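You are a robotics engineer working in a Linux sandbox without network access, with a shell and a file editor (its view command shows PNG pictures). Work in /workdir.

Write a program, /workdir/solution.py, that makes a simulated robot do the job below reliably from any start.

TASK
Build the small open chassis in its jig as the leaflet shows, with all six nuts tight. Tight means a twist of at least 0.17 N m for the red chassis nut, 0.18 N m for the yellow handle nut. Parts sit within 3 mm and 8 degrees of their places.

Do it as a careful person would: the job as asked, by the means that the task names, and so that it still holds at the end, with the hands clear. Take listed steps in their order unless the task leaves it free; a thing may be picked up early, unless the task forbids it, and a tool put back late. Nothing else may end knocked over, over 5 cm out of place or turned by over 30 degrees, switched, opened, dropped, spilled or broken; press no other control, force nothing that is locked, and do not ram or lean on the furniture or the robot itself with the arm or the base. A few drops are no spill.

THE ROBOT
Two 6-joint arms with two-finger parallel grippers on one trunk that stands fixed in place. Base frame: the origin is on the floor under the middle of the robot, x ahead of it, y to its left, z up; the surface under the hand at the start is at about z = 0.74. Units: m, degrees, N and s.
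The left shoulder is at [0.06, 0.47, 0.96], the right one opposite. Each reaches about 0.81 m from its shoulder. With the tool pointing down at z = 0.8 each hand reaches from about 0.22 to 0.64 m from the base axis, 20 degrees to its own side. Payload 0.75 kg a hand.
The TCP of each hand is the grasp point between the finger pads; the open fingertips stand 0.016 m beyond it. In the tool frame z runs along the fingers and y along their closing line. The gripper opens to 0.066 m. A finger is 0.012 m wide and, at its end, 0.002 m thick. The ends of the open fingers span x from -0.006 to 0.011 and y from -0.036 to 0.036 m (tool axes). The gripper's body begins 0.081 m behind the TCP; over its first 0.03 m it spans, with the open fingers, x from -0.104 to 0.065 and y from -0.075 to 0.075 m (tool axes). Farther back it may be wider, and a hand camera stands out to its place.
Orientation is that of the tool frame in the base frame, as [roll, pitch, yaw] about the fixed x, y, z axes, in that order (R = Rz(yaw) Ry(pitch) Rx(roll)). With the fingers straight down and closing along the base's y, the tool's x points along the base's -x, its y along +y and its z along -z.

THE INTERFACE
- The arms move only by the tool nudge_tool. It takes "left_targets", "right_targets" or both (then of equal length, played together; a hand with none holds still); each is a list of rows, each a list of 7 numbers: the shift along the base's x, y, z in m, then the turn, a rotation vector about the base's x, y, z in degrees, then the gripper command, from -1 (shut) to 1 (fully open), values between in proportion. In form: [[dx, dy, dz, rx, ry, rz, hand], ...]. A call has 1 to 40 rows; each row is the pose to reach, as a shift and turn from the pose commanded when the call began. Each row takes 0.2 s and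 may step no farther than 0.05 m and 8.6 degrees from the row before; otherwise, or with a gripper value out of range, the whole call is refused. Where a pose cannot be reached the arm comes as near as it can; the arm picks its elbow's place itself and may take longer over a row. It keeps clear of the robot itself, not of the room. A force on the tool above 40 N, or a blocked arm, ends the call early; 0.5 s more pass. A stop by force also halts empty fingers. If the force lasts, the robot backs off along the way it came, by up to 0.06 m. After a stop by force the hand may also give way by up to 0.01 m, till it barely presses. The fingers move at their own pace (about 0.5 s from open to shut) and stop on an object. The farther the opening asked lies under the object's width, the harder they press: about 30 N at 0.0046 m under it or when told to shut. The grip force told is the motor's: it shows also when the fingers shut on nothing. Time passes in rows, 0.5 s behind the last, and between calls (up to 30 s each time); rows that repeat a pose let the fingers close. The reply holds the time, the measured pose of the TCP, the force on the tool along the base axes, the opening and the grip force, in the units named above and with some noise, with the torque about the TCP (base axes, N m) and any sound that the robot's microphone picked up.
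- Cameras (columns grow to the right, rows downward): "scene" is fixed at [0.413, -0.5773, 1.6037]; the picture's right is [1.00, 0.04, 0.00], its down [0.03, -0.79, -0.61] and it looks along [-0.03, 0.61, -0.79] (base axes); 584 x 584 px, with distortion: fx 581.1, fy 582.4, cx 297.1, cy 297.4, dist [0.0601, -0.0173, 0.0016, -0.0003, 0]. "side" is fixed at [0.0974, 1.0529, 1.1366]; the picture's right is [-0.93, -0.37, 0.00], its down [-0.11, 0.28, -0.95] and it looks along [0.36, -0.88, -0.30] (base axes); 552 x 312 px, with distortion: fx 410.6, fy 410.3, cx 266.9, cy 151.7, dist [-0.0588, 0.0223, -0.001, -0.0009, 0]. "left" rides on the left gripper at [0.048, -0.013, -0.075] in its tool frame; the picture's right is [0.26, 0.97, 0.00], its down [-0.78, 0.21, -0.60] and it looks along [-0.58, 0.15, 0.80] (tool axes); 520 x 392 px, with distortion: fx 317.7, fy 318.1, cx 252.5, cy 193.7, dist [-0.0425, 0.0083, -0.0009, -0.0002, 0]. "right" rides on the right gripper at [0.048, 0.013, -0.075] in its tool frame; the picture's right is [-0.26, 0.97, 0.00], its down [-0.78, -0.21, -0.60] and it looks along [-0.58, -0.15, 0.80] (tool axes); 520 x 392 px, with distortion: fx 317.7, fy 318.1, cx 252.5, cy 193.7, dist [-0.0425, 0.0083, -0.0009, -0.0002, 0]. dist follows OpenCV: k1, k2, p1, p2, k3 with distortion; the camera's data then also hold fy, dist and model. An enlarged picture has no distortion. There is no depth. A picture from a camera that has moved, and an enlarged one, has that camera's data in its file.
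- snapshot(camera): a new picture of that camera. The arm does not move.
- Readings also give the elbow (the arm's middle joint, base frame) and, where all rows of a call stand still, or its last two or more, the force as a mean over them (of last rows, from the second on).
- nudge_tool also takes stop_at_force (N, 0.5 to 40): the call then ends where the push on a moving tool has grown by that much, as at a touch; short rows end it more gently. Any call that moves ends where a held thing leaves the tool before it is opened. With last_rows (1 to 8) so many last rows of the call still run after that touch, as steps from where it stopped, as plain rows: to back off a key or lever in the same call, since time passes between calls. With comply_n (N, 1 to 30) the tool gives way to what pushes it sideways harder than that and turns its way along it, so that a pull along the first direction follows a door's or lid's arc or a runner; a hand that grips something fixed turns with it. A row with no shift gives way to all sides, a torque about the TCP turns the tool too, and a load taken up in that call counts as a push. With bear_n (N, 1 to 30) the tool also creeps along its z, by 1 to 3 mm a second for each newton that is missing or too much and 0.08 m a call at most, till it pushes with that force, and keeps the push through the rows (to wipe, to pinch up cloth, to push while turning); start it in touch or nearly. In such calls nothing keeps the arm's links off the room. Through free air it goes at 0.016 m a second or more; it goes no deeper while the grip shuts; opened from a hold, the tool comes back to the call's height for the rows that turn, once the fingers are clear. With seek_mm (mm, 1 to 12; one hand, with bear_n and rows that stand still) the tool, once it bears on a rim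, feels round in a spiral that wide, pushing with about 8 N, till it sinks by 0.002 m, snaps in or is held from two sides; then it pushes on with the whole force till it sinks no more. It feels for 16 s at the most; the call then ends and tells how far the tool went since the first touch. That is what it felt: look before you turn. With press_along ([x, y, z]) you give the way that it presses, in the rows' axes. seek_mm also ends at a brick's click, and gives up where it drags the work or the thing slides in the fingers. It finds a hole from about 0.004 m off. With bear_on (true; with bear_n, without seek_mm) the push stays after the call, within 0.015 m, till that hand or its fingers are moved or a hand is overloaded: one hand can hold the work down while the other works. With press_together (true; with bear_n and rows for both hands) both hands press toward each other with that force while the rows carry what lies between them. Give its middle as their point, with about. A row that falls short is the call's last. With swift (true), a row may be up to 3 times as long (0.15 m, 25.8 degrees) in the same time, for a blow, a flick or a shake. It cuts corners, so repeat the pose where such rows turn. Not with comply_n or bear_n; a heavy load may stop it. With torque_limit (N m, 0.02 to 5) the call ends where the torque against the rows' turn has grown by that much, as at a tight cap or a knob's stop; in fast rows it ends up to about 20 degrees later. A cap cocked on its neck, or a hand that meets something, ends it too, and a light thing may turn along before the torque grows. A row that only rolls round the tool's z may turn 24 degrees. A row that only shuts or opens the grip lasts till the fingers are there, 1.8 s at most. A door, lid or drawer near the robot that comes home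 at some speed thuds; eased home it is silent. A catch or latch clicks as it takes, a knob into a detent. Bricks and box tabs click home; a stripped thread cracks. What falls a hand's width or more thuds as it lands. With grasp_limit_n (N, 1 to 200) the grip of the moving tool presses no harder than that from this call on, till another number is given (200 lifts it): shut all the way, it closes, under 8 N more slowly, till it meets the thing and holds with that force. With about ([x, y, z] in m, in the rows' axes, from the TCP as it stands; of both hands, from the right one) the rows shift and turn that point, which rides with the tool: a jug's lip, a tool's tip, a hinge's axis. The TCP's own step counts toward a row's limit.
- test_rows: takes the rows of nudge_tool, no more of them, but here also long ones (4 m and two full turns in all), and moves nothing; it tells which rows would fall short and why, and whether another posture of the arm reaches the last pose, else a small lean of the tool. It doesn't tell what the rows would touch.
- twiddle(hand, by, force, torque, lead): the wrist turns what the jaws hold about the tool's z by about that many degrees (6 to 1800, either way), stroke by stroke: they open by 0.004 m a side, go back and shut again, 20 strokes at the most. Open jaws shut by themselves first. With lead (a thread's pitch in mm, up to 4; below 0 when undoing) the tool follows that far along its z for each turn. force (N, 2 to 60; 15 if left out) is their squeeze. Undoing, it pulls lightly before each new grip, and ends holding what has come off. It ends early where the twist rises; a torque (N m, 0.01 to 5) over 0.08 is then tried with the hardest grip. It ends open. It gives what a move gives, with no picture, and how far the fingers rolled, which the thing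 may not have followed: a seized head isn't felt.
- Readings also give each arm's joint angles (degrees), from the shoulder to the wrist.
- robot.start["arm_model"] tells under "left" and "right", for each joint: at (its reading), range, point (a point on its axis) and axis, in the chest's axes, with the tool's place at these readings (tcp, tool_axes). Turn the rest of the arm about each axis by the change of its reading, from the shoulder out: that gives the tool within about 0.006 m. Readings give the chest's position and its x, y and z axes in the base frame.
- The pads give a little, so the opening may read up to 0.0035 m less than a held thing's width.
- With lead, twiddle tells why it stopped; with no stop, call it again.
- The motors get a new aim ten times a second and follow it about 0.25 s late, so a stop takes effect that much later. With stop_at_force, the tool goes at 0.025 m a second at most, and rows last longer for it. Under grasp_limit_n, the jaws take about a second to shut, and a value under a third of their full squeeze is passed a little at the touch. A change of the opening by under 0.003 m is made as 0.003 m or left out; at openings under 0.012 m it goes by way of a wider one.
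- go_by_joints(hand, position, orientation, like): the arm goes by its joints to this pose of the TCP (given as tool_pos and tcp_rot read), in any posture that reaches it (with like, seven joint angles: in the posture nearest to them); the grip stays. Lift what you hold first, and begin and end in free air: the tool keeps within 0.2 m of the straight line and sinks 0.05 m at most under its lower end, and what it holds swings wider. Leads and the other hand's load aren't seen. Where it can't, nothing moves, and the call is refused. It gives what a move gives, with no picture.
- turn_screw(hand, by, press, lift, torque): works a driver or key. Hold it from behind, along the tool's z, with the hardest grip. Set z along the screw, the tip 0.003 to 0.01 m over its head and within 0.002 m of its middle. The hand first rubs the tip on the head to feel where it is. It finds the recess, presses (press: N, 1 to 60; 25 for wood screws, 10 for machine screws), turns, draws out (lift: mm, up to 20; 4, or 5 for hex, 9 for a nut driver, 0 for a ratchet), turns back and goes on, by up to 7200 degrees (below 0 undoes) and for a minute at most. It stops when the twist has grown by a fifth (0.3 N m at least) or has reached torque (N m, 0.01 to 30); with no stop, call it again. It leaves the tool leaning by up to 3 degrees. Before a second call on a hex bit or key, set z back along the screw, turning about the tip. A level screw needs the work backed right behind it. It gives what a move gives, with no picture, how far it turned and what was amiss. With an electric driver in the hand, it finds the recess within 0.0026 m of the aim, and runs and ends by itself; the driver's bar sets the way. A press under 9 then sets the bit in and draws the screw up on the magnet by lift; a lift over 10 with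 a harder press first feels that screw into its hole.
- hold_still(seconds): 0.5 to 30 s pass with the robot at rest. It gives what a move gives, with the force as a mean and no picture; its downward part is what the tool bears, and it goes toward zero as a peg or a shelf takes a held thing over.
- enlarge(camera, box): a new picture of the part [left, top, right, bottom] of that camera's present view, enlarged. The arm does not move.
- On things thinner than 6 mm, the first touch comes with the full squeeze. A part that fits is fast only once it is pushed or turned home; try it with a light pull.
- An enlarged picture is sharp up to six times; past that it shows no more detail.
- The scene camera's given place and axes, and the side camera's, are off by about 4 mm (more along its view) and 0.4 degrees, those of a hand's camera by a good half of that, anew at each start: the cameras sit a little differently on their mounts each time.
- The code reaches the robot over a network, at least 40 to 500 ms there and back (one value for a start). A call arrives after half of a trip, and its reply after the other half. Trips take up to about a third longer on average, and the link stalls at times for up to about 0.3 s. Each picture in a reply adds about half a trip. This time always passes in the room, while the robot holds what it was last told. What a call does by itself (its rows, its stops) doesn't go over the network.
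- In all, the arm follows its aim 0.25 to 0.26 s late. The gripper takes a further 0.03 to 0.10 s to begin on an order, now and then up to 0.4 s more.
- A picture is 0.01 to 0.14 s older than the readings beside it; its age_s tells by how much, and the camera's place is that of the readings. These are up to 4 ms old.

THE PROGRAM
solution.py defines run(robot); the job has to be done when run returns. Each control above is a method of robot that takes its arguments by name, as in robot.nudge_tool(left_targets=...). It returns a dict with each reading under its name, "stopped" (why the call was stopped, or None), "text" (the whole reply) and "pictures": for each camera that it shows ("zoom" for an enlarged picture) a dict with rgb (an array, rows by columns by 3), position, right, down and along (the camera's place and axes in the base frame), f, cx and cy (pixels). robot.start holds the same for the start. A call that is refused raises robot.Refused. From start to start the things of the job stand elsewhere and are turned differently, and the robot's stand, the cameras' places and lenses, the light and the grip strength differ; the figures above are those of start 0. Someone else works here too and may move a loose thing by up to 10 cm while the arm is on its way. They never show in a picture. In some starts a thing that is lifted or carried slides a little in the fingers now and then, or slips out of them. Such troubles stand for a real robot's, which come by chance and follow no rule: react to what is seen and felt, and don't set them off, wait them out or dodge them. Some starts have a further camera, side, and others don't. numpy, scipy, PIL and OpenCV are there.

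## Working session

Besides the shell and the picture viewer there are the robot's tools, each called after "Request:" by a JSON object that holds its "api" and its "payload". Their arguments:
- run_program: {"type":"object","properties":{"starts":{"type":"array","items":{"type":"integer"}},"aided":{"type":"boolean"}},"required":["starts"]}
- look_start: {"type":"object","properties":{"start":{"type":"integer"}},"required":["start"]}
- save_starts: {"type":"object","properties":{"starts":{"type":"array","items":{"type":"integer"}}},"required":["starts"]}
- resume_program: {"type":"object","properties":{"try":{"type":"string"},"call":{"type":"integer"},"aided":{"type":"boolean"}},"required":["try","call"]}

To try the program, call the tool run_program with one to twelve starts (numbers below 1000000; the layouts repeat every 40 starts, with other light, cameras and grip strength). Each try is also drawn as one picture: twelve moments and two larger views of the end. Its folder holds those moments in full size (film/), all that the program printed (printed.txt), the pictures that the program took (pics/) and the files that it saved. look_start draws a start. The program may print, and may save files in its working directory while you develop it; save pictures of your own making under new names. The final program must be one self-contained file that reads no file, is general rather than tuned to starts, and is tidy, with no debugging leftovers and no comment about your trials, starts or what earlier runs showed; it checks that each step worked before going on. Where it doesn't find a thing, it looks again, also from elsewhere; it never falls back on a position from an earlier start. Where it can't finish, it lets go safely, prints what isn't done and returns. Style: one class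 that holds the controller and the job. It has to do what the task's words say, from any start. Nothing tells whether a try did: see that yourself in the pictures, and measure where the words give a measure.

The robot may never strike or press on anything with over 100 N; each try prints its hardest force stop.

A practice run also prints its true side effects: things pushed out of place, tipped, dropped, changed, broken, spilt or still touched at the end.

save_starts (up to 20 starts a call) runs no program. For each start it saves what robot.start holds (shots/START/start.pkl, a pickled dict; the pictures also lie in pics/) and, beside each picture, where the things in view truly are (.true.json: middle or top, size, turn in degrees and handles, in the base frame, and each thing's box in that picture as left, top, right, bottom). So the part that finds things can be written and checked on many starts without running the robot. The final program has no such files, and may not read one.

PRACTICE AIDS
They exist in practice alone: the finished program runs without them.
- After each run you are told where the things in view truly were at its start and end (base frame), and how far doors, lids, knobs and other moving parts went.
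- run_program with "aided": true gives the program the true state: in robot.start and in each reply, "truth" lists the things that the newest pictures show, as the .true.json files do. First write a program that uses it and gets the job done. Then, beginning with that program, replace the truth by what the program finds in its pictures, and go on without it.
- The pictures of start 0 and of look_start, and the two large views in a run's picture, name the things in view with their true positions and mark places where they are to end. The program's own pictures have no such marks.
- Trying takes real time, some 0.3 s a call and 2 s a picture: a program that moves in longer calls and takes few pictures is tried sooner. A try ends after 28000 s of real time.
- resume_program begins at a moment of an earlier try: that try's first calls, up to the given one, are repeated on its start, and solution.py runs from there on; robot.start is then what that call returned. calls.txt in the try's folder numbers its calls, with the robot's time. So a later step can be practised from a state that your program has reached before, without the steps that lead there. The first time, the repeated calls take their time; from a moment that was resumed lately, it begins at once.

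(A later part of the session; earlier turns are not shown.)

```bash
cd /workdir && sed -n 980,1420p final_check.py
```

```text
STAND, TABLE, CRUISE, STAND_OFF = new_body("stand", pose()), 0.74, 0.125, pose(-EZ * 0.06)
OPEN_PLAY, RELEASE_PLAY, LEAST_ROOM, RELAY_COST = 6 * MM, 3 * MM, 1.5 * MM, 3.0
FOUND, MATCHED, ENTERED, SEATED = 0.55, 0.42, 1.6 * MM, 2.3 * MM
PROBES = [np.zeros(3)] * 2 + [rot_z(angle * DEG) @ EX * MM for angle in (270, 150, 30, 210, 330, 90)]
NUT_GRIP, NUT_RUN, PITCH, FLAT = 10.5 * MM, 8 * MM, 1 * MM, 45 * DEG
RUNNING_GRIP, BEARING, FELT_TWIST, AMPLE_TWIST = 12, np.eye(6)[1] * 0.55 * DEG, 0.12, 0.28
ERROR_SIZES = np.r_[[0.05] * 6, [8 * MM] * 3, [0.4 * DEG] * 3, [0.5 * DEG] * 3, [3 * DEG] * 3]


class ChassisBuilder:
    """Holds what is known of arms, cameras and parts, and does the leaflet's steps with it.
    A step that does not work out raises RuntimeError; the builder then takes stock and goes on."""

    def __init__(self, robot):
        self.robot = robot
        self.lenses = {name: Record(f=picture["f"], centre=np.array([picture["cx"], picture["cy"]]), rgb=picture["rgb"])
                       for name, picture in robot.start["pictures"].items()}
        self.eyes = {name: Record(pose=camera_pose(picture), doubt=in_space(5 * MM, 0.45 * DEG))
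                     for name, picture in robot.start["pictures"].items() if name not in HANDS}
        self.arms = {hand: self.new_arm(hand, robot.start) for hand in HANDS}
        self.jig, self.leaflet, self.parts, self.refuted, self.grasp_costs = None, None, [], [], {}
        self.prepared, self.upset, self.focus, self.inspected = False, False, None, set()
        self.read(robot.start)

    @staticmethod
    def new_arm(hand, start):
        model = start["arm_model"][hand]
        chest = pose(start["chest position"], np.array(start["chest axes"]).T)
        tool = chest @ pose(model["tcp"], Rotation.from_matrix(np.array(model["tool_axes"]).T).as_matrix())
        shoulder = pose(apply(chest, model["point"][1]))
        signs = np.array([-1, 1, 1, -1, 1, -1]) if model["axis"][0][2] < 0 else np.ones(6)
        mount = inverse(tool) @ camera_pose(start["pictures"][hand])
        return Record(hand=hand, shoulder=shoulder, base=shoulder, signs=signs, given_mount=mount, mount=mount, mount_match=0.3,
                      errors=np.zeros(len(ERROR_SIZES)), sightings=[], aim=None, commanded=None, sure=False,
                      way=np.ones(6), extra=np.zeros((6, 2)), grip=1.0, held=None, grasp=None, carry=None, parking=None)

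    # ------------------------------------------------------------ readings and where the tools truly are

    def call(self, name, **arguments):
        reply = getattr(self.robot, name)(**arguments)
        self.read(reply)
        if reply["stopped"]:
            for arm in self.arms.values():
                arm.sure = False
            raise RuntimeError(reply["stopped"])
        for arm in self.arms.values():
            if arm.held and not self.holds(arm):
                raise RuntimeError(f"the {KINDS[arm.held.kind].title} has left the {arm.hand} hand")
        return reply

    @staticmethod
    def holds(arm):
        return arm.gap > 0.5 * arm.carry.width - 1.5 * MM

    def read(self, reply):
        for hand, arm in self.arms.items():
            turn = Rotation.from_euler("xyz", reply[hand + "_tcp_rot"], degrees=True).as_matrix()
            told = inverse(arm.shoulder) @ pose(reply[hand + "_tool_pos"], turn)
            q = np.delete(reply[hand + "_joint angles"], 2) * DEG * arm.signs
            weights = np.r_[[DEG / MM] * 3, [1] * 3]
            arm.q = q + np.linalg.lstsq(np.vstack([jacobian(q) * weights[:, None], np.eye(6)]),
                                        np.r_[difference(told, forward(q)) * weights, np.zeros(6)], rcond=None)[0]
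            arm.gap, arm.squeeze = reply[hand + "_finger_gap"], reply[hand + "_finger_force"]
            arm.force, arm.torque = np.array(reply[hand + "_force"]), np.array(reply[hand + "_wrist_torque"])
            self.update_tool(arm)

    def update_tool(self, arm):
        arm.tool = self.tool_at(arm, arm.q)
        if arm.held:
            arm.held.pose = arm.tool @ arm.grasp

    @staticmethod
    def bent(errors, q):
        """The true joint angles behind their readings: each is set off, and gives under the arm's weight."""
        return q + errors[:6] + errors[12:] * loads(q)

    def tool_at(self, arm, q):
        return arm.base @ forward(self.bent(arm.errors, q))

    def joints_to(self, arm, tool):
        """The joint readings at which the tool truly has this pose."""
        true = joints_for(inverse(arm.base) @ tool)
        q = true - arm.errors[:6]
        return q - arm.errors[12:] * loads(q)

    def learn_sighting(self, arm, eye):
        """Refits the arm's errors with one more measured pose of its camera."""
        arm.sightings.append((eye.q, eye.pose, np.linalg.inv(eye.covariance + in_space(0.6 * MM, 0.1 * DEG))))
        for _ in range(3):
            matrix, vector = np.diag(ERROR_SIZES ** -2.0), -arm.errors * ERROR_SIZES ** -2.0
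            for q, seen, weight in arm.sightings:
                points, axes, tool = joint_axes(self.bent(arm.errors, q))
                camera = arm.base @ tool @ arm.mount
                points, axes = apply(arm.base, points), axes @ arm.base[:3, :3].T
                turns = np.hstack([np.cross(axes, camera[:3, 3] - points), axes]).T
                tips = np.hstack([np.cross(np.eye(3), camera[:3, 3] - points[0]), np.eye(3)]).T
                slopes = np.hstack([turns, np.eye(6)[:, :3], tips, turns * loads(q)])
                miss = difference(seen, camera)
                trust = 1 / (1 + miss @ weight @ miss / 30) if len(arm.sightings) > 3 else 1.0
                matrix += trust * slopes.T @ weight @ slopes
                vector += trust * slopes.T @ weight @ miss
            arm.errors = arm.errors + np.linalg.solve(matrix, vector)
            arm.base = moved(arm.shoulder, arm.errors[6:12])
        self.update_tool(arm)

    # ------------------------------------------------------------ moving

    @staticmethod
    def resting_aim(arm):
        return arm.q - trailing(arm.q, 0) - arm.extra.mean(1)

    def take_aim(self, arm):
        """Rows count from the commanded pose, which a move by joints to where the arm stands makes known."""
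        aim = self.resting_aim(arm)
        tool = arm.shoulder @ forward(aim)
        self.call("go_by_joints", hand=arm.hand, position=tool[:3, 3].tolist(),
                  orientation=Rotation.from_matrix(tool[:3, :3]).as_euler("xyz", degrees=True).tolist(),
                  like=np.insert(aim * arm.signs / DEG, 2, 0).tolist())
        arm.aim, arm.commanded, arm.sure = aim, forward(aim), True

    def aims_for(self, arm, path, still):
        """Motor aims that drag the joints along a path in spite of their sag and friction, and rest the still ones."""
        aims, aim, reached, way = [], arm.aim, arm.q, arm.way
        for q in path:
            moving = (np.abs(q - reached) > np.where((q - reached) * way > 0, 0.005, 0.02) * DEG) & ~still
            way = np.where(moving, np.sign(q - reached), way)
            reached = np.where(moving, q, reached)
            dragged = q - trailing(q, way) - arm.extra[np.arange(6), (way > 0) * 1]
            aim = np.where(still, self.resting_aim(arm), np.where(moving, dragged, aim))
            aims.append(aim)
        arm.way = way
        return aims

    def play(self, arm, aims, **options):
        """Gives the motors these aims, a row each. Rows count to 0.1 mm only, which must not add up from call to call."""
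        for first in range(0, len(aims), 40):
            shifts = [difference(forward(aim), arm.commanded) for aim in aims[first:first + 40]]
            rows = np.array([np.r_[shift[:3].round(4), (shift[3:] / DEG).round(2), arm.grip] for shift in shifts])
            arm.aim, arm.sure = aims[first + len(rows) - 1], False
            arm.commanded = moved(arm.commanded, np.r_[rows[-1, :3], rows[-1, 3:6] * DEG])
            reply = self.call("nudge_tool", **{arm.hand + "_targets": rows.tolist()}, **options)
            arm.sure = "out of reach" not in reply["text"]

    def follow(self, arm, path, slack=1.0, learn=0.0, swift=False):
        """Plays a path of joint readings, a row each.
        A joint whose way is within the slack stays at rest, which is more exact than moving it."""
        if not arm.sure:
            self.take_aim(arm)
        still = np.abs(np.array(path) - arm.q).max(0) <= slack * SLACK
        aims, before = [], arm.aim
        for aim in self.aims_for(arm, path, still):
            size = difference(forward(aim), forward(before))
            rows = max(norm(size[:3]) / 0.044, norm(size[3:]) / (7.8 * DEG), leg_lengths([before, aim])[0] / 0.08)
            count = int(rows / (3 if swift else 1)) + 1
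            aims += [before + (aim - before) * k / count for k in range(1, count + 1)]
            before = aim
        self.play(arm, aims, swift=swift)
        arm.extra[np.arange(6), (arm.way > 0) * 1] += learn * np.clip(arm.q - path[-1], -DEG, DEG) * ~still
        arm.extra = np.clip(arm.extra, -0.5 * DEG, 0.5 * DEG)

    def line(self, arm, tools, step, start=None):
        """Joint readings along straight legs through tool poses, in steps that ease off at the end."""
        tools = [arm.tool if start is None else start, *tools]
        lengths = [max(norm(d[:3]), 0.3 * norm(d[3:]), 1e-6) for d in map(difference, tools[1:], tools)]
        ends, path = np.r_[0, np.cumsum(lengths)], []
        for distance in paced(ends[-1], step):
            leg = min(np.searchsorted(ends, distance), len(lengths)) - 1
            path.append(self.joints_to(arm, between(tools[leg], tools[leg + 1], (distance - ends[leg]) / lengths[leg])))
        return path

    def move(self, arm, *tools, step=0.02):
        self.follow(arm, self.line(arm, tools, step))

    def close_in(self, arm, tool, tolerance):
        """Moves to a tool pose nearby, and again while it misses."""
        for _ in range(4):
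            if norm((arm.tool - tool)[:3, 3]) > tolerance:
                self.move(arm, tool, step=8 * MM)
        self.expect(arm, tool, tolerance + 3 * MM)

    def slopes(self, arm, point):
        """How each joint shifts and turns a point that rides with the tool."""
        points, axes, _ = joint_axes(self.bent(arm.errors, arm.q))
        points, axes = apply(arm.base, points), axes @ arm.base[:3, :3].T
        return np.hstack([np.cross(axes, point - points), axes]).T

    def settle(self, arm, frame, goal, lever, tolerance, hover=5 * MM):
        """Steers as few joints as it can till a dip of the shoulder alone would bring a frame of the tool to its goal.
        Every move misses by about half a millimetre, so it tries till one is good, and keeps the elbow from straightening."""
        weights = np.array([1, 1, 1, 0.012 + 0.15 * lever, 0.012 + 0.15 * lever, 0.01 + lever, 0.003])
        elbow = max(self.joints_to(arm, goal @ inverse(frame))[2], 36 * DEG)
        for count in range(24):
            self.expect(arm, raised(goal, hover) @ inverse(frame), 0.03)
            now, worth = arm.tool @ frame, tolerance * (1 + max(count - 10, 0) / 8)
            slopes = np.vstack([self.slopes(arm, now[:3, 3]), np.eye(6)[2]]) * weights[:, None]
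            miss, options = np.r_[difference(goal, now), elbow - arm.q[2]] * weights, []
            for chosen in itertools.product((0, 1), repeat=5):
                change = np.linalg.lstsq(slopes * np.insert(chosen, 1, 1), miss, rcond=None)[0] * np.insert(chosen, 1, 1)
                options.append((norm(slopes @ change - miss) ** 2 + np.dot(chosen, [1, 2, 1, 1, 1]) * worth ** 2, change))
            change = min(options, key=lambda option: option[0])[1]
            change[1] += hover / slopes[2, 1]
            change[1] *= abs(change[1] * slopes[2, 1]) > 0.35 * hover
            if not change.any():
                return
            self.follow(arm, [arm.q + change * min(1, 4 * DEG / np.abs(change).max())] * 2, slack=0, learn=0.1)

    def dip(self, arm, frame, height):
        """Lowers a frame of the tool to a height with the shoulder alone."""
        now = (arm.tool @ frame)[:3, 3]
        change = np.eye(6)[1] * (height - now[2]) / self.slopes(arm, now)[2, 1]
        self.follow(arm, [arm.q + change * share for share in (0.25, 0.5, 0.7, 0.85, 1, 1)])

    def wriggle(self, arm, frame, goal, lever, size):
        """Presses a frame of the tool toward a goal that lies under it, shifting and turning it by a size each way."""
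        corners = size * np.array([[1, 1, 1], [-1, 1, -1], [-1, -1, 1], [1, -1, -1], [0, 0, 0]])
        self.move(arm, *(goal @ pose([x, y, 0], rot_z(turn / (lever + 0.03))) @ inverse(frame) for x, y, turn in corners), step=4 * MM)

    def set_gap(self, arm, gap, rows=2, **options):
        """Moves only the fingers."""
        arm.grip = grip_for(gap)
        self.call("nudge_tool", **{arm.hand + "_targets": [[0, 0, 0, 0, 0, 0, arm.grip]] * rows}, **options)

    def rise(self, arm, height):
        self.follow(arm, sweep(hoist(arm.q, height), 0.015))

    def withdraw(self, arm):
        """Takes the open fingers off what they held."""
        tool = backed(arm.tool, 0.045)
        if leeway(self.joints_to(arm, tool)) > 2 * DEG:
            self.move(arm, tool, step=0.015)
        else:
            self.rise(arm, 0.04)

    @staticmethod
    def expect(arm, tool, tolerance):
        if norm((arm.tool - tool)[:3, 3]) > tolerance:
            raise RuntimeError(f"the {arm.hand} hand is held up on its way")

    # ------------------------------------------------------------ seeing

    def other(self, arm):
        return self.arms[HANDS[arm.hand == "left"]]

    def arm_bodies(self, arm, q=None, gap=None):
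        """The gripper, its camera, the forearm and the upper arm."""
        upper, fore, tool = (arm.base @ frame for frame in links(self.bent(arm.errors, arm.q if q is None else q)))
        shapes = draw_gripper(round((arm.gap if gap is None else gap) / MM)), CAMERA_SHAPES[arm.hand], *LINK_SHAPES
        return [Record(shape=shape, pose=frame, blur=2 * MM) for shape, frame in zip(shapes, (tool, tool, fore, upper))]

    def screens(self):
        """The robot, as far as it can hide things."""
        return [STAND] + [body for arm in self.arms.values() for body in self.arm_bodies(arm)]

    def eye_of(self, camera):
        if camera in self.eyes:
            return self.eyes[camera]
        arm = self.arms[camera]
        return Record(pose=arm.tool @ arm.mount, q=arm.q, doubt=in_space(1.5 * MM, 0.25 * DEG))

    def window(self, camera, eye, points, margin):
        """The box of a camera's picture that holds the points with a margin round them, or None."""
        lens = self.lenses[camera]
        size = np.array(lens.rgb.shape[1::-1])
        pixels, depth = project(Record(eye=eye, f=lens.f, centre=lens.centre), points)
        room = (margin * lens.f / depth)[:, None]
        low, high = np.maximum((pixels - room).min(0), 0), np.minimum((pixels + room).max(0), size)
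        if (high - low).min() < 8:
            return None
        span = np.ceil(size * np.clip(((high - low) / size).max(), 1 / 6, 1))
        corner = np.clip((low + high - span) / 2, 0, size - span).round()
        return [int(v) for v in (*corner, *(corner + span))]

    def look(self, camera, points=None, margin=0.01, eye=None):
        """A new view from a camera, enlarged to the points if there are any."""
        eye = eye or self.eye_of(camera)
        whole = [0, 0, *self.lenses[camera].rgb.shape[1::-1]]
        box = whole if points is None else self.window(camera, eye, np.reshape(points, (-1, 3)), margin) or whole
        picture = next(iter(self.robot.enlarge(camera=camera, box=box)["pictures"].values()))
        if camera in self.arms:
            arm = self.arms[camera]
            tool = inverse(arm.shoulder) @ camera_pose(picture) @ inverse(arm.given_mount)
            arm.q = arm.q + np.linalg.lstsq(np.vstack([jacobian(arm.q), 0.02 * np.eye(6)]),
                                            np.r_[difference(tool, forward(arm.q)), np.zeros(6)], rcond=None)[0]
            self.update_tool(arm)
            eye.pose, eye.q = arm.tool @ arm.mount, arm.q
        return make_view(picture, eye, self.screens())

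    def find_jig(self, camera):
        """Looks for the wooden plate; its pose then is the frame that all else is measured in."""
        xs, ys = np.arange(0.2, 0.8, 0.004), np.arange(-0.45, 0.55, 0.004)
        image, valid = plan_view(self.look(camera), TABLE + JIG_TOP * MM, xs, ys)
        wood = (paint_match(WOOD, image) * valid).astype(np.float32)
        score = cv2.boxFilter(wood, -1, (61, 43)) * 2.4 - cv2.boxFilter(wood, -1, (73, 55)) * 1.6
        i, j = np.unravel_index(score.argmax(), score.shape)
        guess = pose([xs[i], ys[j], TABLE])
        view = self.look(camera, box_corners(new_body("jig", guess)), 0.03)
        tries = [new_body("jig", guess @ pose(shift, rot_z(yaw * DEG)))
                 for yaw in (0, -8, 8) for shift in level_grid((-0.02, 0, 0.02), (-0.02, 0, 0.02))]
        for jig in tries:
            fit_edges([view], [jig], [(jig, jig.pose, on_table(0.02, 0.2))], start=8 * MM)
        return max(tries, key=lambda jig: jig.match)

    def find_leaflet(self):
        """Fits the leaflet, which leans behind the jig and must not be touched."""
        views = [self.look(camera) for camera in self.eyes]
        tries = [new_body("leaflet", self.jig.pose @ pose(shift)) for shift in level_grid((0.11, 0.13), np.linspace(-0.08, 0.08, 11))]
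        for leaflet in tries:
            fit_edges(views, [leaflet], [(leaflet, leaflet.pose, on_table(0.015, 1 * DEG))], start=8 * MM)
        self.leaflet = max(tries, key=lambda leaflet: leaflet.match)

    def calibrate_mount(self, arm):
        """Finds how the hand's camera truly sits, from the fingers' edges."""
        view, fingers = self.look(arm.hand), Record(shape=draw_gripper(round(arm.gap / MM, 1)), pose=np.eye(4))
        for shift in itertools.product((0, -4 * MM, 4 * MM), repeat=3):
            view.eye, view.screens = Record(pose=pose(shift) @ arm.given_mount), []
            fit_edges([view], [fingers], [(view.eye, arm.given_mount, in_space(2.5 * MM, 0.15 * DEG))], start=2 * MM)
            if fingers.match > arm.mount_match:
                arm.mount, arm.mount_match = view.eye.pose, fingers.match

    def viewing_tool(self, arm, spot, distance, yaw, lean):
        """The tool pose whose camera sees a spot from a distance, a little above the middle of its picture."""
        turn = tool_turn(yaw, lean)
        return pose(spot - turn @ apply(arm.mount, unit(np.array([0, -0.2, 1])) * distance), turn)

    def sight_jig(self, arm, doubt):
        """Measures the hand's camera against the jig and learns the arm's errors from it."""
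        view = self.look(arm.hand, box_corners(self.jig), doubt + 0.01)
        eye, expected = view.eye, view.eye.pose
        if doubt > 0.01:
            aim_roughly(view, self.jig, doubt)
        fit_edges([view], [self.jig], [(eye, expected, in_space(0.02, 0.1))], start=6 * MM)
        if eye.match > MATCHED:
            self.learn_sighting(arm, eye)

    def viewpoints(self, arm, spot, distances):
        """Postures, high and clear of the furniture, from which the hand's camera sees a spot; steep views first."""
        heading, scene, postures = np.arctan2(*(spot - arm.base[:3, 3])[1::-1]), obstacles(self.furniture()), []
        for lean, yaw, distance in itertools.product(range(-20, 46, 10), (0, -20, 20, -40, 40, -60, 60), distances):
            q = self.joints_to(arm, self.viewing_tool(arm, spot, distance, heading + yaw * DEG, lean * DEG))
            if (leeway(q) > 8 * DEG and q[2] < 145 * DEG and self.lowest(arm, q) > 0.15
                    and clearance(self.moving_bodies(arm, q), scene, 0.05) > 0.04):
                postures.append(q)
        return np.array(postures)

    def calibrate_arm(self, arm):
        """Sights the jig from five postures that are as unlike as can be."""
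        postures = self.viewpoints(arm, self.jig.pose[:3, 3], (0.25, 0.3, 0.36))
        apart = -norm(postures - postures.mean(0))
        for count in range(9):
            q = postures[apart.argmax()]
            apart = np.minimum(apart, norm(postures - q)) if count else norm(postures - q)
            if self.route(arm, q):
                self.travel(arm, q)
                if arm.mount_match < 0.6:
                    self.calibrate_mount(arm)
                self.sight_jig(arm, 0.04 if len(arm.sightings) < 2 else 8 * MM)
            if len(arm.sightings) >= 5:
                return
        raise RuntimeError(f"the {arm.hand} hand's camera does not find the jig")

    def calibrate_eyes(self):
        """Measures the fixed cameras against the jig; a further one that does not show it well is left unused."""
        for camera, eye in self.eyes.items():
            view = self.look(camera, box_corners(self.jig), 0.03)
            if camera != "scene":
                aim_roughly(view, self.jig, 0.02)
            self.fit([view], [], 4 * MM)
            eye.doubt = eye.covariance + in_space(0.3 * MM, 0.02 * DEG)
        self.eyes = {camera: eye for camera, eye in self.eyes.items() if camera == "scene" or eye.match > 0.5}

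    # ------------------------------------------------------------ finding the parts

    def missing(self, name):
        return len(KINDS[name].places) - sum(part.kind == name for part in self.parts)

    def placed(self, name=None):
        return [part for part in self.standing() if part.place is not None and name in (None, part.kind)]

    def loose(self, name=None):
        return [part for part in self.standing() if part.place is None and name in (None, part.kind)]

    def open_places(self, name):
        return [place for place in KINDS[name].places if not any(part.place is place for part in self.placed(name))]

    def forget(self, part):
        self.parts = [other for other in self.parts if other is not part]

    def refute(self, part):
        """Forgets a part that is not where it seemed to be; it will take more to believe that again."""
        self.forget(part)
        self.refuted.append(new_body(part.kind, part.pose))

    def over_jig(self, points):
        return (np.abs(apply(inverse(self.jig.pose), points)[..., :2]) < [0.09, 0.125]).all(-1)

    def table_spots(self, step):
        return apply(self.jig.pose, level_grid(np.arange(-0.225, 0.305, step), np.arange(-0.53, 0.53, step)))

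    def masks(self, *left_out):
        """The known things, a little larger than they are, so that they hide their own edges from a search."""
        return [self.leaflet] + [Record(shape=part.shape, pose=part.pose, blur=1.5 * MM) for part in self.standing(*left_out)]

    def candidates(self, view, spots, toppled):
        """Where the view suggests that missing parts are; toppled ones may lie any way up, and on what is built."""
        spots = spots[in_picture(view, project(view, spots)[0], -60)]
        if not len(spots):
            return []
        maps, over = search_maps(view, view.f / np.median(project(view, spots)[1])), self.over_jig(spots)
        tops = [JIG_TOP] + [top for name, top in SHELVES if self.placed(name)]
        levels = [spots[~over]] + [spots[over] + EZ * top * MM for top in tops if toppled]
        solids = world_solids([self.leaflet, *view.screens, *self.standing()])
        found = [part for name, kind in KINDS.items() if self.missing(name) for rest in kind.rests[:None if toppled else 1]
                 for level in levels for part in search(view, maps, name, rest, level, solids, self.missing(name) + 2)]
        for part in found:
            fit_edges([view], [part], [(part, part.pose, on_table(3 * MM, 4 * DEG))], [self.leaflet], 1.2 * MM)
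        return [part for part in found if part.match > 0.4]

    def place_of(self, part):
        """The open place that a part sits in, or None; a nut may still have to be run down."""
        kind = KINDS[part.kind]
        for place in self.open_places(part.kind):
            off = inverse(self.jig.pose @ place) @ part.pose
            if (norm(off[:2, 3]) < 4.5 * MM and -SEATED < off[2, 3] < (NUT_RUN + MM if kind.nut else SEATED)
                    and tilt_of(off) < 6 * DEG and abs(wrap(yaw_of(off), 2 * np.pi / kind.turns)) < 7.6 * DEG):
                return place
        return None

    def can_lie(self, part):
        """Whether a part can truly be where it seems to be: in its place, or lying on something and not reaching into it."""
        if overlaps(part, [self.leaflet] + self.loose()):
            return False
        return self.place_of(part) is not None or (not overlaps(part, self.placed(), pegged=True)
                                                   and apply(part.pose, part.shape.cloud)[:, 2].min() > TABLE - 2.5 * MM
                                                   and clearance([part], self.scene()) < 4 * MM)

    def telling(self, views, part):
        """The views in which a part is not in line with a known one of its colour, which it could be mistaken for."""
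        twins = [other for other in self.standing() if KINDS[other.kind].paint == KINDS[part.kind].paint]
        origins = [view.eye.pose[:3, 3] for view in views]
        return [view for view, origin in zip(views, origins)
                if not (twins and hidden(2 * core_of(part)[None] - origin, origin, world_solids(twins))[0])]
```

```bash
cd /workdir && sed -n 1420,1800p final_check.py
```

```text
                if not (twins and hidden(2 * core_of(part)[None] - origin, origin, world_solids(twins))[0])]

    def adopt(self, candidates, views, least=FOUND):
        """Takes the candidates that the views agree on for parts, the surest first; they then explain their edges.
        In doubt, a part sits in its place, or else stands upright."""
        distinct = []
        for part in sorted(filter(self.can_lie, candidates), key=sureness, reverse=True):
            if all(other.kind != part.kind or norm(core_of(other) - core_of(part)) > 8 * MM
                   or norm(other.pose[:3, 2] - part.pose[:3, 2]) > 0.1 for other in distinct):
                distinct.append(Record(**vars(new_body(part.kind, part.pose)), worth=np.inf, judged=None))
        while distinct:
            part = distinct.pop(int(np.argmax([part.worth for part in distinct])))
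            if not self.missing(part.kind) or not self.can_lie(part):
                continue
            part.place = self.place_of(part)
            if part.judged == len(self.parts):
                self.parts.append(part)
                continue
            match = agreement(self.telling(views, part), part, self.masks()) + 0.06 * (part.place is not None)
            match -= 0.03 * sum(other.kind == part.kind and norm(core_of(other) - core_of(part)) < 0.015 for other in self.refuted)
            part.worth, part.judged = match - 0.04 * (tilt_of(part.pose) > DEG) - 0.04 * is_toppled(part), len(self.parts)
            if match > least:
                distinct.append(part)

    def topmost(self):
        """The placed parts that no later one is built on; only these can have left their places."""
        def spots(body):
            return apply(body.pose, np.vstack([KINDS[body.kind].holes, KINDS[body.kind].pegs]))[:, :2]
        return [part for part in self.placed() if all(norm(spots(part)[:, None] - spots(other)).min() > 5 * MM
                                                      for other in self.placed() if other.place[2, 3] > part.place[2, 3])]

    def doubt_parts(self, parts, views):
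        """Forgets those of the parts that the views should show plainly but do not."""
        for part in parts:
            others, matches = [self.leaflet] + self.standing(part), []
            for view in views:
                shown = len(visible_samples(view, part, world_solids([part, *others, *view.screens])).pick)
                if (view.f * MM / norm(view.eye.pose[:3, 3] - part.pose[:3, 3]) > 0.7
                        and shown > max(20, 0.6 * len(visible_samples(boundless(view), part, world_solids([part])).pick))):
                    matches.append(agreement([view], part, others, 4 * MM))
            if matches and (max(matches) if part.place is None else np.mean(matches)) < MATCHED:
                self.refute(part)

    def in_sight(self, view, spots):
        solids = world_solids([self.leaflet, *view.screens])
        return np.all([in_picture(view, project(view, points)[0], 10) & ~hidden(points, view.eye.pose[:3, 3], solids)
                       for points in (spots, spots + EZ * 0.05)], axis=0)

    def look_round(self, camera, spot, span=0.16):
        return self.look(camera, spot + span * level_grid((-1, 1), (-1, 1)) + EZ * 0.03, 0.02)

    def overlook(self, spot, spots, wanted):
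        """Takes a hand's camera to where it sees most of the wanted spots, and returns its view."""
        arm = min(self.arms.values(), key=lambda arm: (arm.held is not None, norm(arm.base[:3, 3] - spot)))
        self.park(self.other(arm))

        def worth(q):
            lens, eye = self.lenses[arm.hand], Record(pose=self.tool_at(arm, q) @ arm.mount)
            view = Record(eye=eye, f=lens.f, centre=lens.centre, rgb=lens.rgb, screens=self.arm_bodies(arm, q, FULL_GAP))
            return (wanted * np.minimum(0.4 / norm(spots - eye.pose[:3, 3]), 1) ** 4) @ self.in_sight(view, spots)
        postures = sorted(self.viewpoints(arm, spot, (0.3, 0.38)), key=worth, reverse=True)
        for q in postures[:8]:
            with contextlib.suppress(RuntimeError):
                self.travel(arm, q, FULL_GAP)
                break
        return self.look_round(arm.hand, spot)

    def survey(self, focus=None):
        """Looks from ever new places till every part is found. A focus is where something went wrong.
        If that takes long, unsure finds are dropped, since they may be a missing part mistaken for another."""
        spots, fine = self.table_spots(0.02), self.table_spots(2.5 * MM)
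        if focus is None:
            wanted = 1.0 - self.over_jig(spots)
            tiles = [apply(self.jig.pose, [x, side * y, 0]) for side in (-1, 1) for x, y in ((-0.07, 0.14), (-0.09, 0.4), (0.16, 0.38))]
            fresh = [self.look_round("scene", tile) for tile in tiles]
        else:
            focus = np.r_[focus[:2], TABLE]
            wanted = 0.02 + np.exp(-(norm(spots - focus) / 0.12) ** 2)
            fresh = [self.overlook(focus, spots, wanted)] + [self.look_round(camera, focus) for camera in self.eyes]
        wanted[hidden(spots - EZ * MM, self.leaflet.pose[:3, 3] + EZ * 10, world_solids([self.leaflet, STAND]))] = 0
        views, found = [], []
        for count in range(12):
            views += fresh
            self.doubt_parts(self.loose() + [part for part in self.topmost() if norm((core_of(part) - focus)[:2]) < 0.2], fresh)
            if count == 3:
                self.parts = [part for part in self.parts if part.place is not None or part.worth > FOUND]
            toppled = focus is not None or count > 5
            for view in fresh:
                wanted[self.in_sight(view, spots)] *= 0.2
                found += self.candidates(view, fine, toppled)
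            self.adopt(found + (self.askew(found, views) if toppled else []), views, FOUND - 0.01 * count)
            if not any(self.missing(name) for name in KINDS):
                return
            spot = spots[(np.exp(-(norm(spots[:, None] - spots) / 0.08) ** 2) @ wanted).argmax()]
            fresh = [self.overlook(spot, spots, wanted), self.look_round("scene", spot)]
            wanted *= 1 - 0.5 * np.exp(-(norm(spots - spot) / 0.1) ** 2)

    def askew(self, found, views):
        """Further candidates: those found and those at the next open places, set free to shift and tilt."""
        guesses = [part for part in found if self.missing(part.kind)]
        guesses += [new_body(name, raised(self.jig.pose @ place, height)) for name in KINDS if self.missing(name)
                    for place in self.open_places(name) for height in np.arange(0, KINDS[name].depth + 5 * MM, 6 * MM)]
        parts = [new_body(guess.kind, guess.pose) for guess in guesses]
        for part in parts:
            fit_edges(views, [part], [(part, part.pose, in_space(5 * MM, 8 * DEG))], self.masks(), 5 * MM)
        return [part for part in parts if part.match > 0.4]

    # ------------------------------------------------------------ planning

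    def furniture(self):
        return [STAND, new_body("bench", self.jig.pose), self.jig, self.leaflet]

    def standing(self, *left_out):
        """The parts that stand on the table or in the jig."""
        left_out = [*left_out, *(arm.held for arm in self.arms.values())]
        return [part for part in self.parts if not any(part is other for other in left_out)]

    def scene(self, *left_out):
        return obstacles(self.furniture() + self.standing(*left_out))

    def hand_bodies(self, arm, tool, gap):
        return [Record(shape=shape, pose=tool, blur=0) for shape in (draw_gripper(round(gap / MM)), CAMERA_SHAPES[arm.hand])]

    def hand_room(self, arm, tool, gap, scene):
        """How clear the hand is of a scene. The robot itself keeps it off its stand, and goes by its readings in that."""
        told = arm.shoulder @ forward(self.joints_to(arm, tool))
        return min(clearance(self.hand_bodies(arm, tool, gap), scene, 8 * MM),
                   clearance(self.hand_bodies(arm, told, gap), obstacles([STAND]), 4 * MM) + 4 * MM)

    def moving_bodies(self, arm, q):
        """The arm from the elbow on, with what it holds."""
        bodies = self.arm_bodies(arm, q)[:3]
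        return bodies + ([new_body(arm.held.kind, bodies[0].pose @ arm.grasp)] if arm.held else [])

    def rough_joints(self, arm, tools):
        return joints_for(inverse(arm.base) @ tools) - arm.errors[:6]

    def reach_costs(self, arm, tools, rise):
        """The strain of reaching tool poses from above; fingers that do not close along the level add to it."""
        above = tools.copy()
        above[..., 2, 3] += rise
        q, q_above = self.rough_joints(arm, tools), self.rough_joints(arm, above)
        costs = np.maximum(strain(q), strain(q_above)) + 100 * rise * tools[..., 2, 1] ** 2
        return np.where(np.abs(q - q_above).max(-1) < 60 * DEG, costs, np.inf)

    def new_stop(self, grasps, where, rise, play, scene, cost=0.0, place=None, part=None):
        """A spot where a part is taken or left, with the open fingers' play on each side.
        It knows the tool's pose for each grasp and each like way of turning the part there."""
        tools = where @ like_turns(grasps.name) @ grasps.poses[:, None]
        return Record(grasps=grasps, where=where, play=play, scene=scene, cost=cost, place=place, part=part, known={},
                      tools=tools, reach={hand: self.reach_costs(arm, tools, rise) for hand, arm in self.arms.items()})

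    def source_stop(self, part, play):
        return self.new_stop(grasps_for(part.kind, is_toppled(part)), part.pose, 0.1, play, self.scene(part), part=part)

    def best_turn(self, stop, hand, grasp):
        """The cost and the tool pose of the best way to use a grasp at a stop, crowding counted in."""
        if (hand, grasp) not in stop.known:
            best, costs = (np.inf, None), stop.reach[hand][grasp]
            for turn in np.argsort(costs):
                if costs[turn] >= best[0]:
                    break
                tool, gap = stop.tools[grasp, turn], stop.grasps.widths[grasp] + 2 * stop.play
                room = self.hand_room(self.arms[hand], tool, gap, stop.scene)
                cost = costs[turn] + 0.4 * (8 * MM / room - 1) ** 1.5 if room > LEAST_ROOM else np.inf
                best = min(best, (cost, tool), key=lambda option: option[0])
            stop.known[hand, grasp] = best
        return stop.known[hand, grasp]

    def grasp_cost(self, grasps, hand, grasp, extra=0):
        """How awkward a grasp is, with an extra that stays on it; infinite if the part itself is in the gripper's way."""
        key = grasps.name, grasps.toppled, hand, grasp
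        if key not in self.grasp_costs:
            hands = self.hand_bodies(self.arms[hand], grasps.poses[grasp], grasps.widths[grasp] + 8 * MM)
            room = clearance(hands, obstacles([new_body(grasps.name, np.eye(4))]))
            self.grasp_costs[key] = grasps.costs[grasp] + (0 if room > 3.5 * MM else 3 if room > 0.3 * MM else np.inf)
        self.grasp_costs[key] += extra
        return self.grasp_costs[key]

    def shun(self, carry, extra):
        """Makes a grasp and those like it dearer, as they stay unless it works out."""
        for grasp, tool in enumerate(carry.source.grasps.poses):
            if norm(difference(tool, carry.grasp) * [1, 1, 1, 0.1, 0.1, 0.1]) < 0.022:
                self.grasp_cost(carry.source.grasps, carry.arm.hand, grasp, extra)

    def best_carry(self, sources, targets, bound=np.inf):
        """The cheapest way for one hand to take a part from a source to a target, or None."""
        options, best = [], None
        for source, target, hand in itertools.product(sources, targets, HANDS):
            least = source.grasps.costs + source.reach[hand].min(1) + target.reach[hand].min(1) + source.cost + target.cost
            options += [(least[grasp], source, target, hand, grasp) for grasp in np.nonzero(least < bound)[0]]
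        for least, source, target, hand, grasp in sorted(options, key=lambda option: option[0]):
            if least >= bound:
                break
            cost = self.grasp_cost(source.grasps, hand, grasp) + source.cost + target.cost
            for stop in (source, target):
                cost += self.best_turn(stop, hand, grasp)[0] if cost < bound else 0
            if cost < bound:
                bound = cost
                best = Record(cost=cost, arm=self.arms[hand], source=source, target=target, grasp=source.grasps.poses[grasp],
                              width=source.grasps.widths[grasp], take=source.known[hand, grasp][1], tries=0)
        return best

    def place_stop(self, grasps, place, scene):
        return self.new_stop(grasps, self.jig.pose @ place, KINDS[grasps.name].depth + 0.03, RELEASE_PLAY, scene, place=place)

    def free_stops(self, part, grasps, rest=None):
        """Stops on the table, clear of everything, where a part can be put down, upright or in another resting pose.
        Half of them lie where both hands reach best, the others are spread out."""
        rest = rest or KINDS[part.kind].rests[0]
        around, scene = obstacles([self.jig, self.leaflet] + self.standing(part)), self.scene(part)
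        yaws, options = np.arange(0, 360 / rest.turns, 22.5) * DEG, []
        for spot, yaw in itertools.product(level_grid(np.arange(-0.19, 0.1, 0.02), np.arange(-0.42, 0.43, 0.02)), yaws):
            body = new_body(part.kind, self.jig.pose @ pose(spot, rot_z(yaw)) @ rest.pose)
            corners = apply(inverse(self.jig.pose), box_corners(body))
            if corners[:, 0].min() > -0.215 and np.abs(corners[:, 1]).max() < 0.51:
                options.append(body)
        central = sorted(options, key=lambda body: body.pose[0, 3] + 1.5 * abs(body.pose[1, 3]))
        spread = [options[k] for k in np.argsort(np.arange(len(options)) * 0.618034 % 1)]
        stops = []
        for bodies in (central, spread):
            rooms = ((body, clearance([body], around, 25 * MM)) for body in bodies)
            for body, room in itertools.islice((pair for pair in rooms if pair[1] > 10 * MM), 40):
                stops.append(self.new_stop(grasps, body.pose, 0.1, OPEN_PLAY, scene, 0.5 * (25 * MM / room - 1)))
        return stops

    def best_chain(self, sources, target):
        """The first carry of the cheapest way from a source to a target: direct, or by way of a rest on the table."""
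        best = self.best_carry(sources, [target])
        bound = best.cost if best else np.inf
        for source in sources if bound > RELAY_COST else []:
            for stop in self.free_stops(source.part, source.grasps):
                second = self.best_carry([stop], [target], bound - RELAY_COST)
                first = second and self.best_carry([source], [stop], bound - RELAY_COST - second.cost)
                if first:
                    best, bound = first, first.cost + second.cost + RELAY_COST
        return best

    def carries(self, name):
        """Next carries for a kind of part, or None where one cannot be done: toward its places, else lifting a toppled one
        to set it up again, else to a free spot, else taking a neighbour out of the way.
        What lies on the jig goes first, and so do the places farthest off."""
        on_jig = [part for part in self.loose(name) if self.over_jig(core_of(part))]
        parts = on_jig or self.loose(name)
        for play in (OPEN_PLAY, RELEASE_PLAY):
            sources = [self.source_stop(part, play) for part in parts if not is_toppled(part)]
            for place in sorted(self.open_places(name), key=self.remoteness, reverse=True):
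                yield self.best_chain(sources, self.place_stop(grasps_for(name), place, self.scene(*on_jig)))
            for source in (self.source_stop(part, play) for part in parts if is_toppled(part)):
                yield self.best_carry([source], [source])
            for source in sources:
                yield self.best_carry([source], self.free_stops(source.part, source.grasps))
        for spot in (core_of(parts[0]), self.jig.pose[:3, 3]):
            for other in sorted(self.loose(), key=lambda other: norm(core_of(other) - spot))[:4]:
                source = self.source_stop(other, OPEN_PLAY)
                stops = [stop for stop in self.free_stops(other, source.grasps) if norm(stop.where[:3, 3] - spot) > 0.2]
                yield self.best_carry([source], [source] if is_toppled(other) else stops)

    def plan(self, name):
        carry = next(filter(None, self.carries(name)), None)
        if carry is None:
            raise RuntimeError(f"no hand can get at a {KINDS[name].title}")
        return carry

    def remoteness(self, place):
        return min(norm(arm.base[:2, 3] - (self.jig.pose @ place)[:2, 3]) for arm in self.arms.values())

    def landing(self, arm, rests):
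        """The place for the held part and its pose there: as planned if the grasp as it now is allows, else in one of the
        rests on the table, else None. The fingers are judged a little drawn back, since their tips may be flush with the
        part's underside."""
        part, carry = arm.held, arm.carry
        grasp = pose(EZ * 3.5 * MM) @ arm.grasp
        grasps = Record(name=part.kind, poses=inverse(grasp)[None], widths=[carry.width])

        def options():
            if carry.target.place is not None and carry.tries < 3:
                yield [self.place_stop(grasps, carry.target.place, self.scene())]
            if carry.target.place is None and carry.target is not carry.source:
                yield [self.new_stop(grasps, carry.target.where, 0.1, RELEASE_PLAY, self.scene())]
            for rest in rests:
                yield self.free_stops(part, grasps, rest)
        for stops in options():
            stop = min(stops, key=lambda stop: stop.cost + self.best_turn(stop, arm.hand, 0)[0], default=None)
            if stop and stop.known[arm.hand, 0][1] is not None:
                return Record(place=stop.place, goal=stop.known[arm.hand, 0][1] @ grasp)
        return None

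    def meeting(self, giver):
        """The other hand's way to take a held part from its top, high between the shoulders, or None.
        It comes with the posture in which the part is offered."""
        part, taker, best = giver.held, self.other(giver), None
        heading, scene = -np.sign(giver.base[1, 3]) * 90, self.scene()
        for height, yaw, lean, roll in itertools.product((0.26, 0.38), (-30, 0, 30), (30, 45, 60, 75, 90), (-90, 0, 90, 180)):
            turn = tool_turn((heading + yaw) * DEG, lean * DEG) @ rot_z(roll * DEG)
            tool = pose([self.jig.pose[0, 3] - 0.13, 0, TABLE + height], turn)
            q = self.joints_to(giver, tool)
            cost = strain(q) + strain(self.joints_to(giver, tool @ STAND_OFF)) + height
            if cost < 3 and clearance(self.moving_bodies(giver, q), scene, 0.04) > 0.03:
                stop = self.new_stop(grasps_for(part.kind), tool @ giver.grasp, 0, OPEN_PLAY,
                                     obstacles(self.furniture() + self.arm_bodies(giver, q)), cost / 2, part=part)
                stop.reach[giver.hand] += np.inf
                stop.reach[taker.hand] += self.reach_costs(taker, stop.tools @ STAND_OFF, 0)
                stop.posture = q
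                carry = self.best_carry([stop], [stop], best.cost if best else np.inf)
                if carry and clearance(self.moving_bodies(taker, self.joints_to(taker, carry.take))[2:], stop.scene, 0.04) > 0.03:
                    best = carry
        return best

    # ------------------------------------------------------------ travelling

    def lowest(self, arm, q):
        """How far over the table the hand and its load are in a posture."""
        gripper, camera, _, *load = self.moving_bodies(arm, q)
        return min(apply(body.pose, body.shape.cloud)[:, 2].min() for body in (gripper, camera, *load)) - TABLE

    def route(self, arm, goal):
        """A path that leads up, across over the tops of all loose parts, and down to a posture; None if none is clear."""
        other = self.other(arm)
        scene = obstacles(self.furniture() + self.standing() + self.arm_bodies(other) + ([other.held] if other.held else []))
        needs = [max(CRUISE - self.lowest(arm, q), 0) for q in (arm.q, goal)]
        routes = []
        for first, last, fold in itertools.product((0, 0.04, 0.08, 0.16), (0, 0.04, 0.08, 0.16), (0, 0.35, 0.7, 1)):
            up, down = hoist(arm.q, needs[0] + first), hoist(goal, needs[1] + last)[::-1]
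            routes.append((up, [up[-1], folded(up[-1], fold), folded(down[0], fold), down[0]], down))
        routes.sort(key=lambda legs: leg_lengths(sum(legs, [])).sum())
        for room, (up, across, down) in itertools.product((14 * MM, 6 * MM), routes):
            postures = sweep(across, 0.02)
            postures = [postures[k] for k in np.argsort(np.arange(len(postures)) * 0.618034 % 1)]
            if all(leeway(q) > min(leeway(arm.q), 0) - 2 * DEG and self.lowest(arm, q) > CRUISE - 0.01
                   and clearance(self.moving_bodies(arm, q), scene, 0.02) > room for q in postures):
                return [q for leg in (up, across, down) if leg_lengths(leg).sum() > MM for q in sweep(leg)] + [goal]
        return None

    def travel(self, arm, goal, gap=None):
        """Goes to a posture, and there sets the fingers to a gap."""
        arm.base = moved(arm.shoulder, arm.errors[6:12])
        self.update_tool(arm)
        path = self.route(arm, goal)
        if path is None:
            raise RuntimeError(f"the {arm.hand} arm finds no clear way")
        self.follow(arm, path, learn=0.2)
        self.expect(arm, self.tool_at(arm, goal), 0.02)
        if gap is not None and abs(gap - arm.gap) > 2 * MM:
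            self.set_gap(arm, gap)

    def parkings(self, arm):
        """Folded postures out of the way; those first that hide least of the table's middle from the fixed cameras."""
        middle = level_grid(np.arange(0.3, 0.66, 0.03), np.arange(-0.24, 0.3, 0.03)) + EZ * (TABLE + 0.05)
        postures = [np.array([np.sign(arm.base[1, 3]) * swing, -35, 125, 0, 80, 0]) * DEG for swing in (60, 90, 30, 0)]
        return sorted(postures, key=lambda q: sum(hidden(middle, eye.pose[:3, 3], world_solids(self.arm_bodies(arm, q))).sum()
                                                  for eye in self.eyes.values()))

    def park(self, arm):
        if np.abs(arm.q - arm.parking).max() > 5 * DEG:
            self.travel(arm, arm.parking)

    # ------------------------------------------------------------ measuring

    def fit(self, views, movers, start=3 * MM):
        """Fits the views' eyes, what is built so far, and the movers, each of which comes with its doubt."""
        built = [part for part in self.placed() if not any(part is body for body, _ in movers)]
        movers = movers + [(part, on_table(0.5 * MM, 0.6 * DEG)) for part in built]
        bodies = [body for body, _ in movers]
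        priors = [(thing, thing.pose, doubt) for thing, doubt in movers + [(view.eye, view.eye.doubt) for view in views]]
        return fit_edges(views, [self.jig] + bodies, priors, [self.leaflet] + self.standing(*bodies), start)

    def correct(self, arm, eye):
        """Sets the arm's whole frame off so that its camera is where it was measured; this holds nearby."""
        held = arm.held and arm.held.pose
        arm.base = eye.pose @ inverse(self.tool_at(arm, eye.q) @ arm.mount) @ arm.base
        if arm.held:
            arm.grasp = inverse(self.tool_at(arm, eye.q)) @ held
        self.update_tool(arm)

    def confirm(self, arm, part):
        """Finds a part anew from above it, since it or its neighbours may have been moved."""
        before, spots = part.pose, self.table_spots(2.5 * MM)
        views = [self.look(arm.hand), self.look_round("scene", core_of(part), 0.13)]
        self.doubt_parts(self.loose(), views)
        self.forget(part)
```

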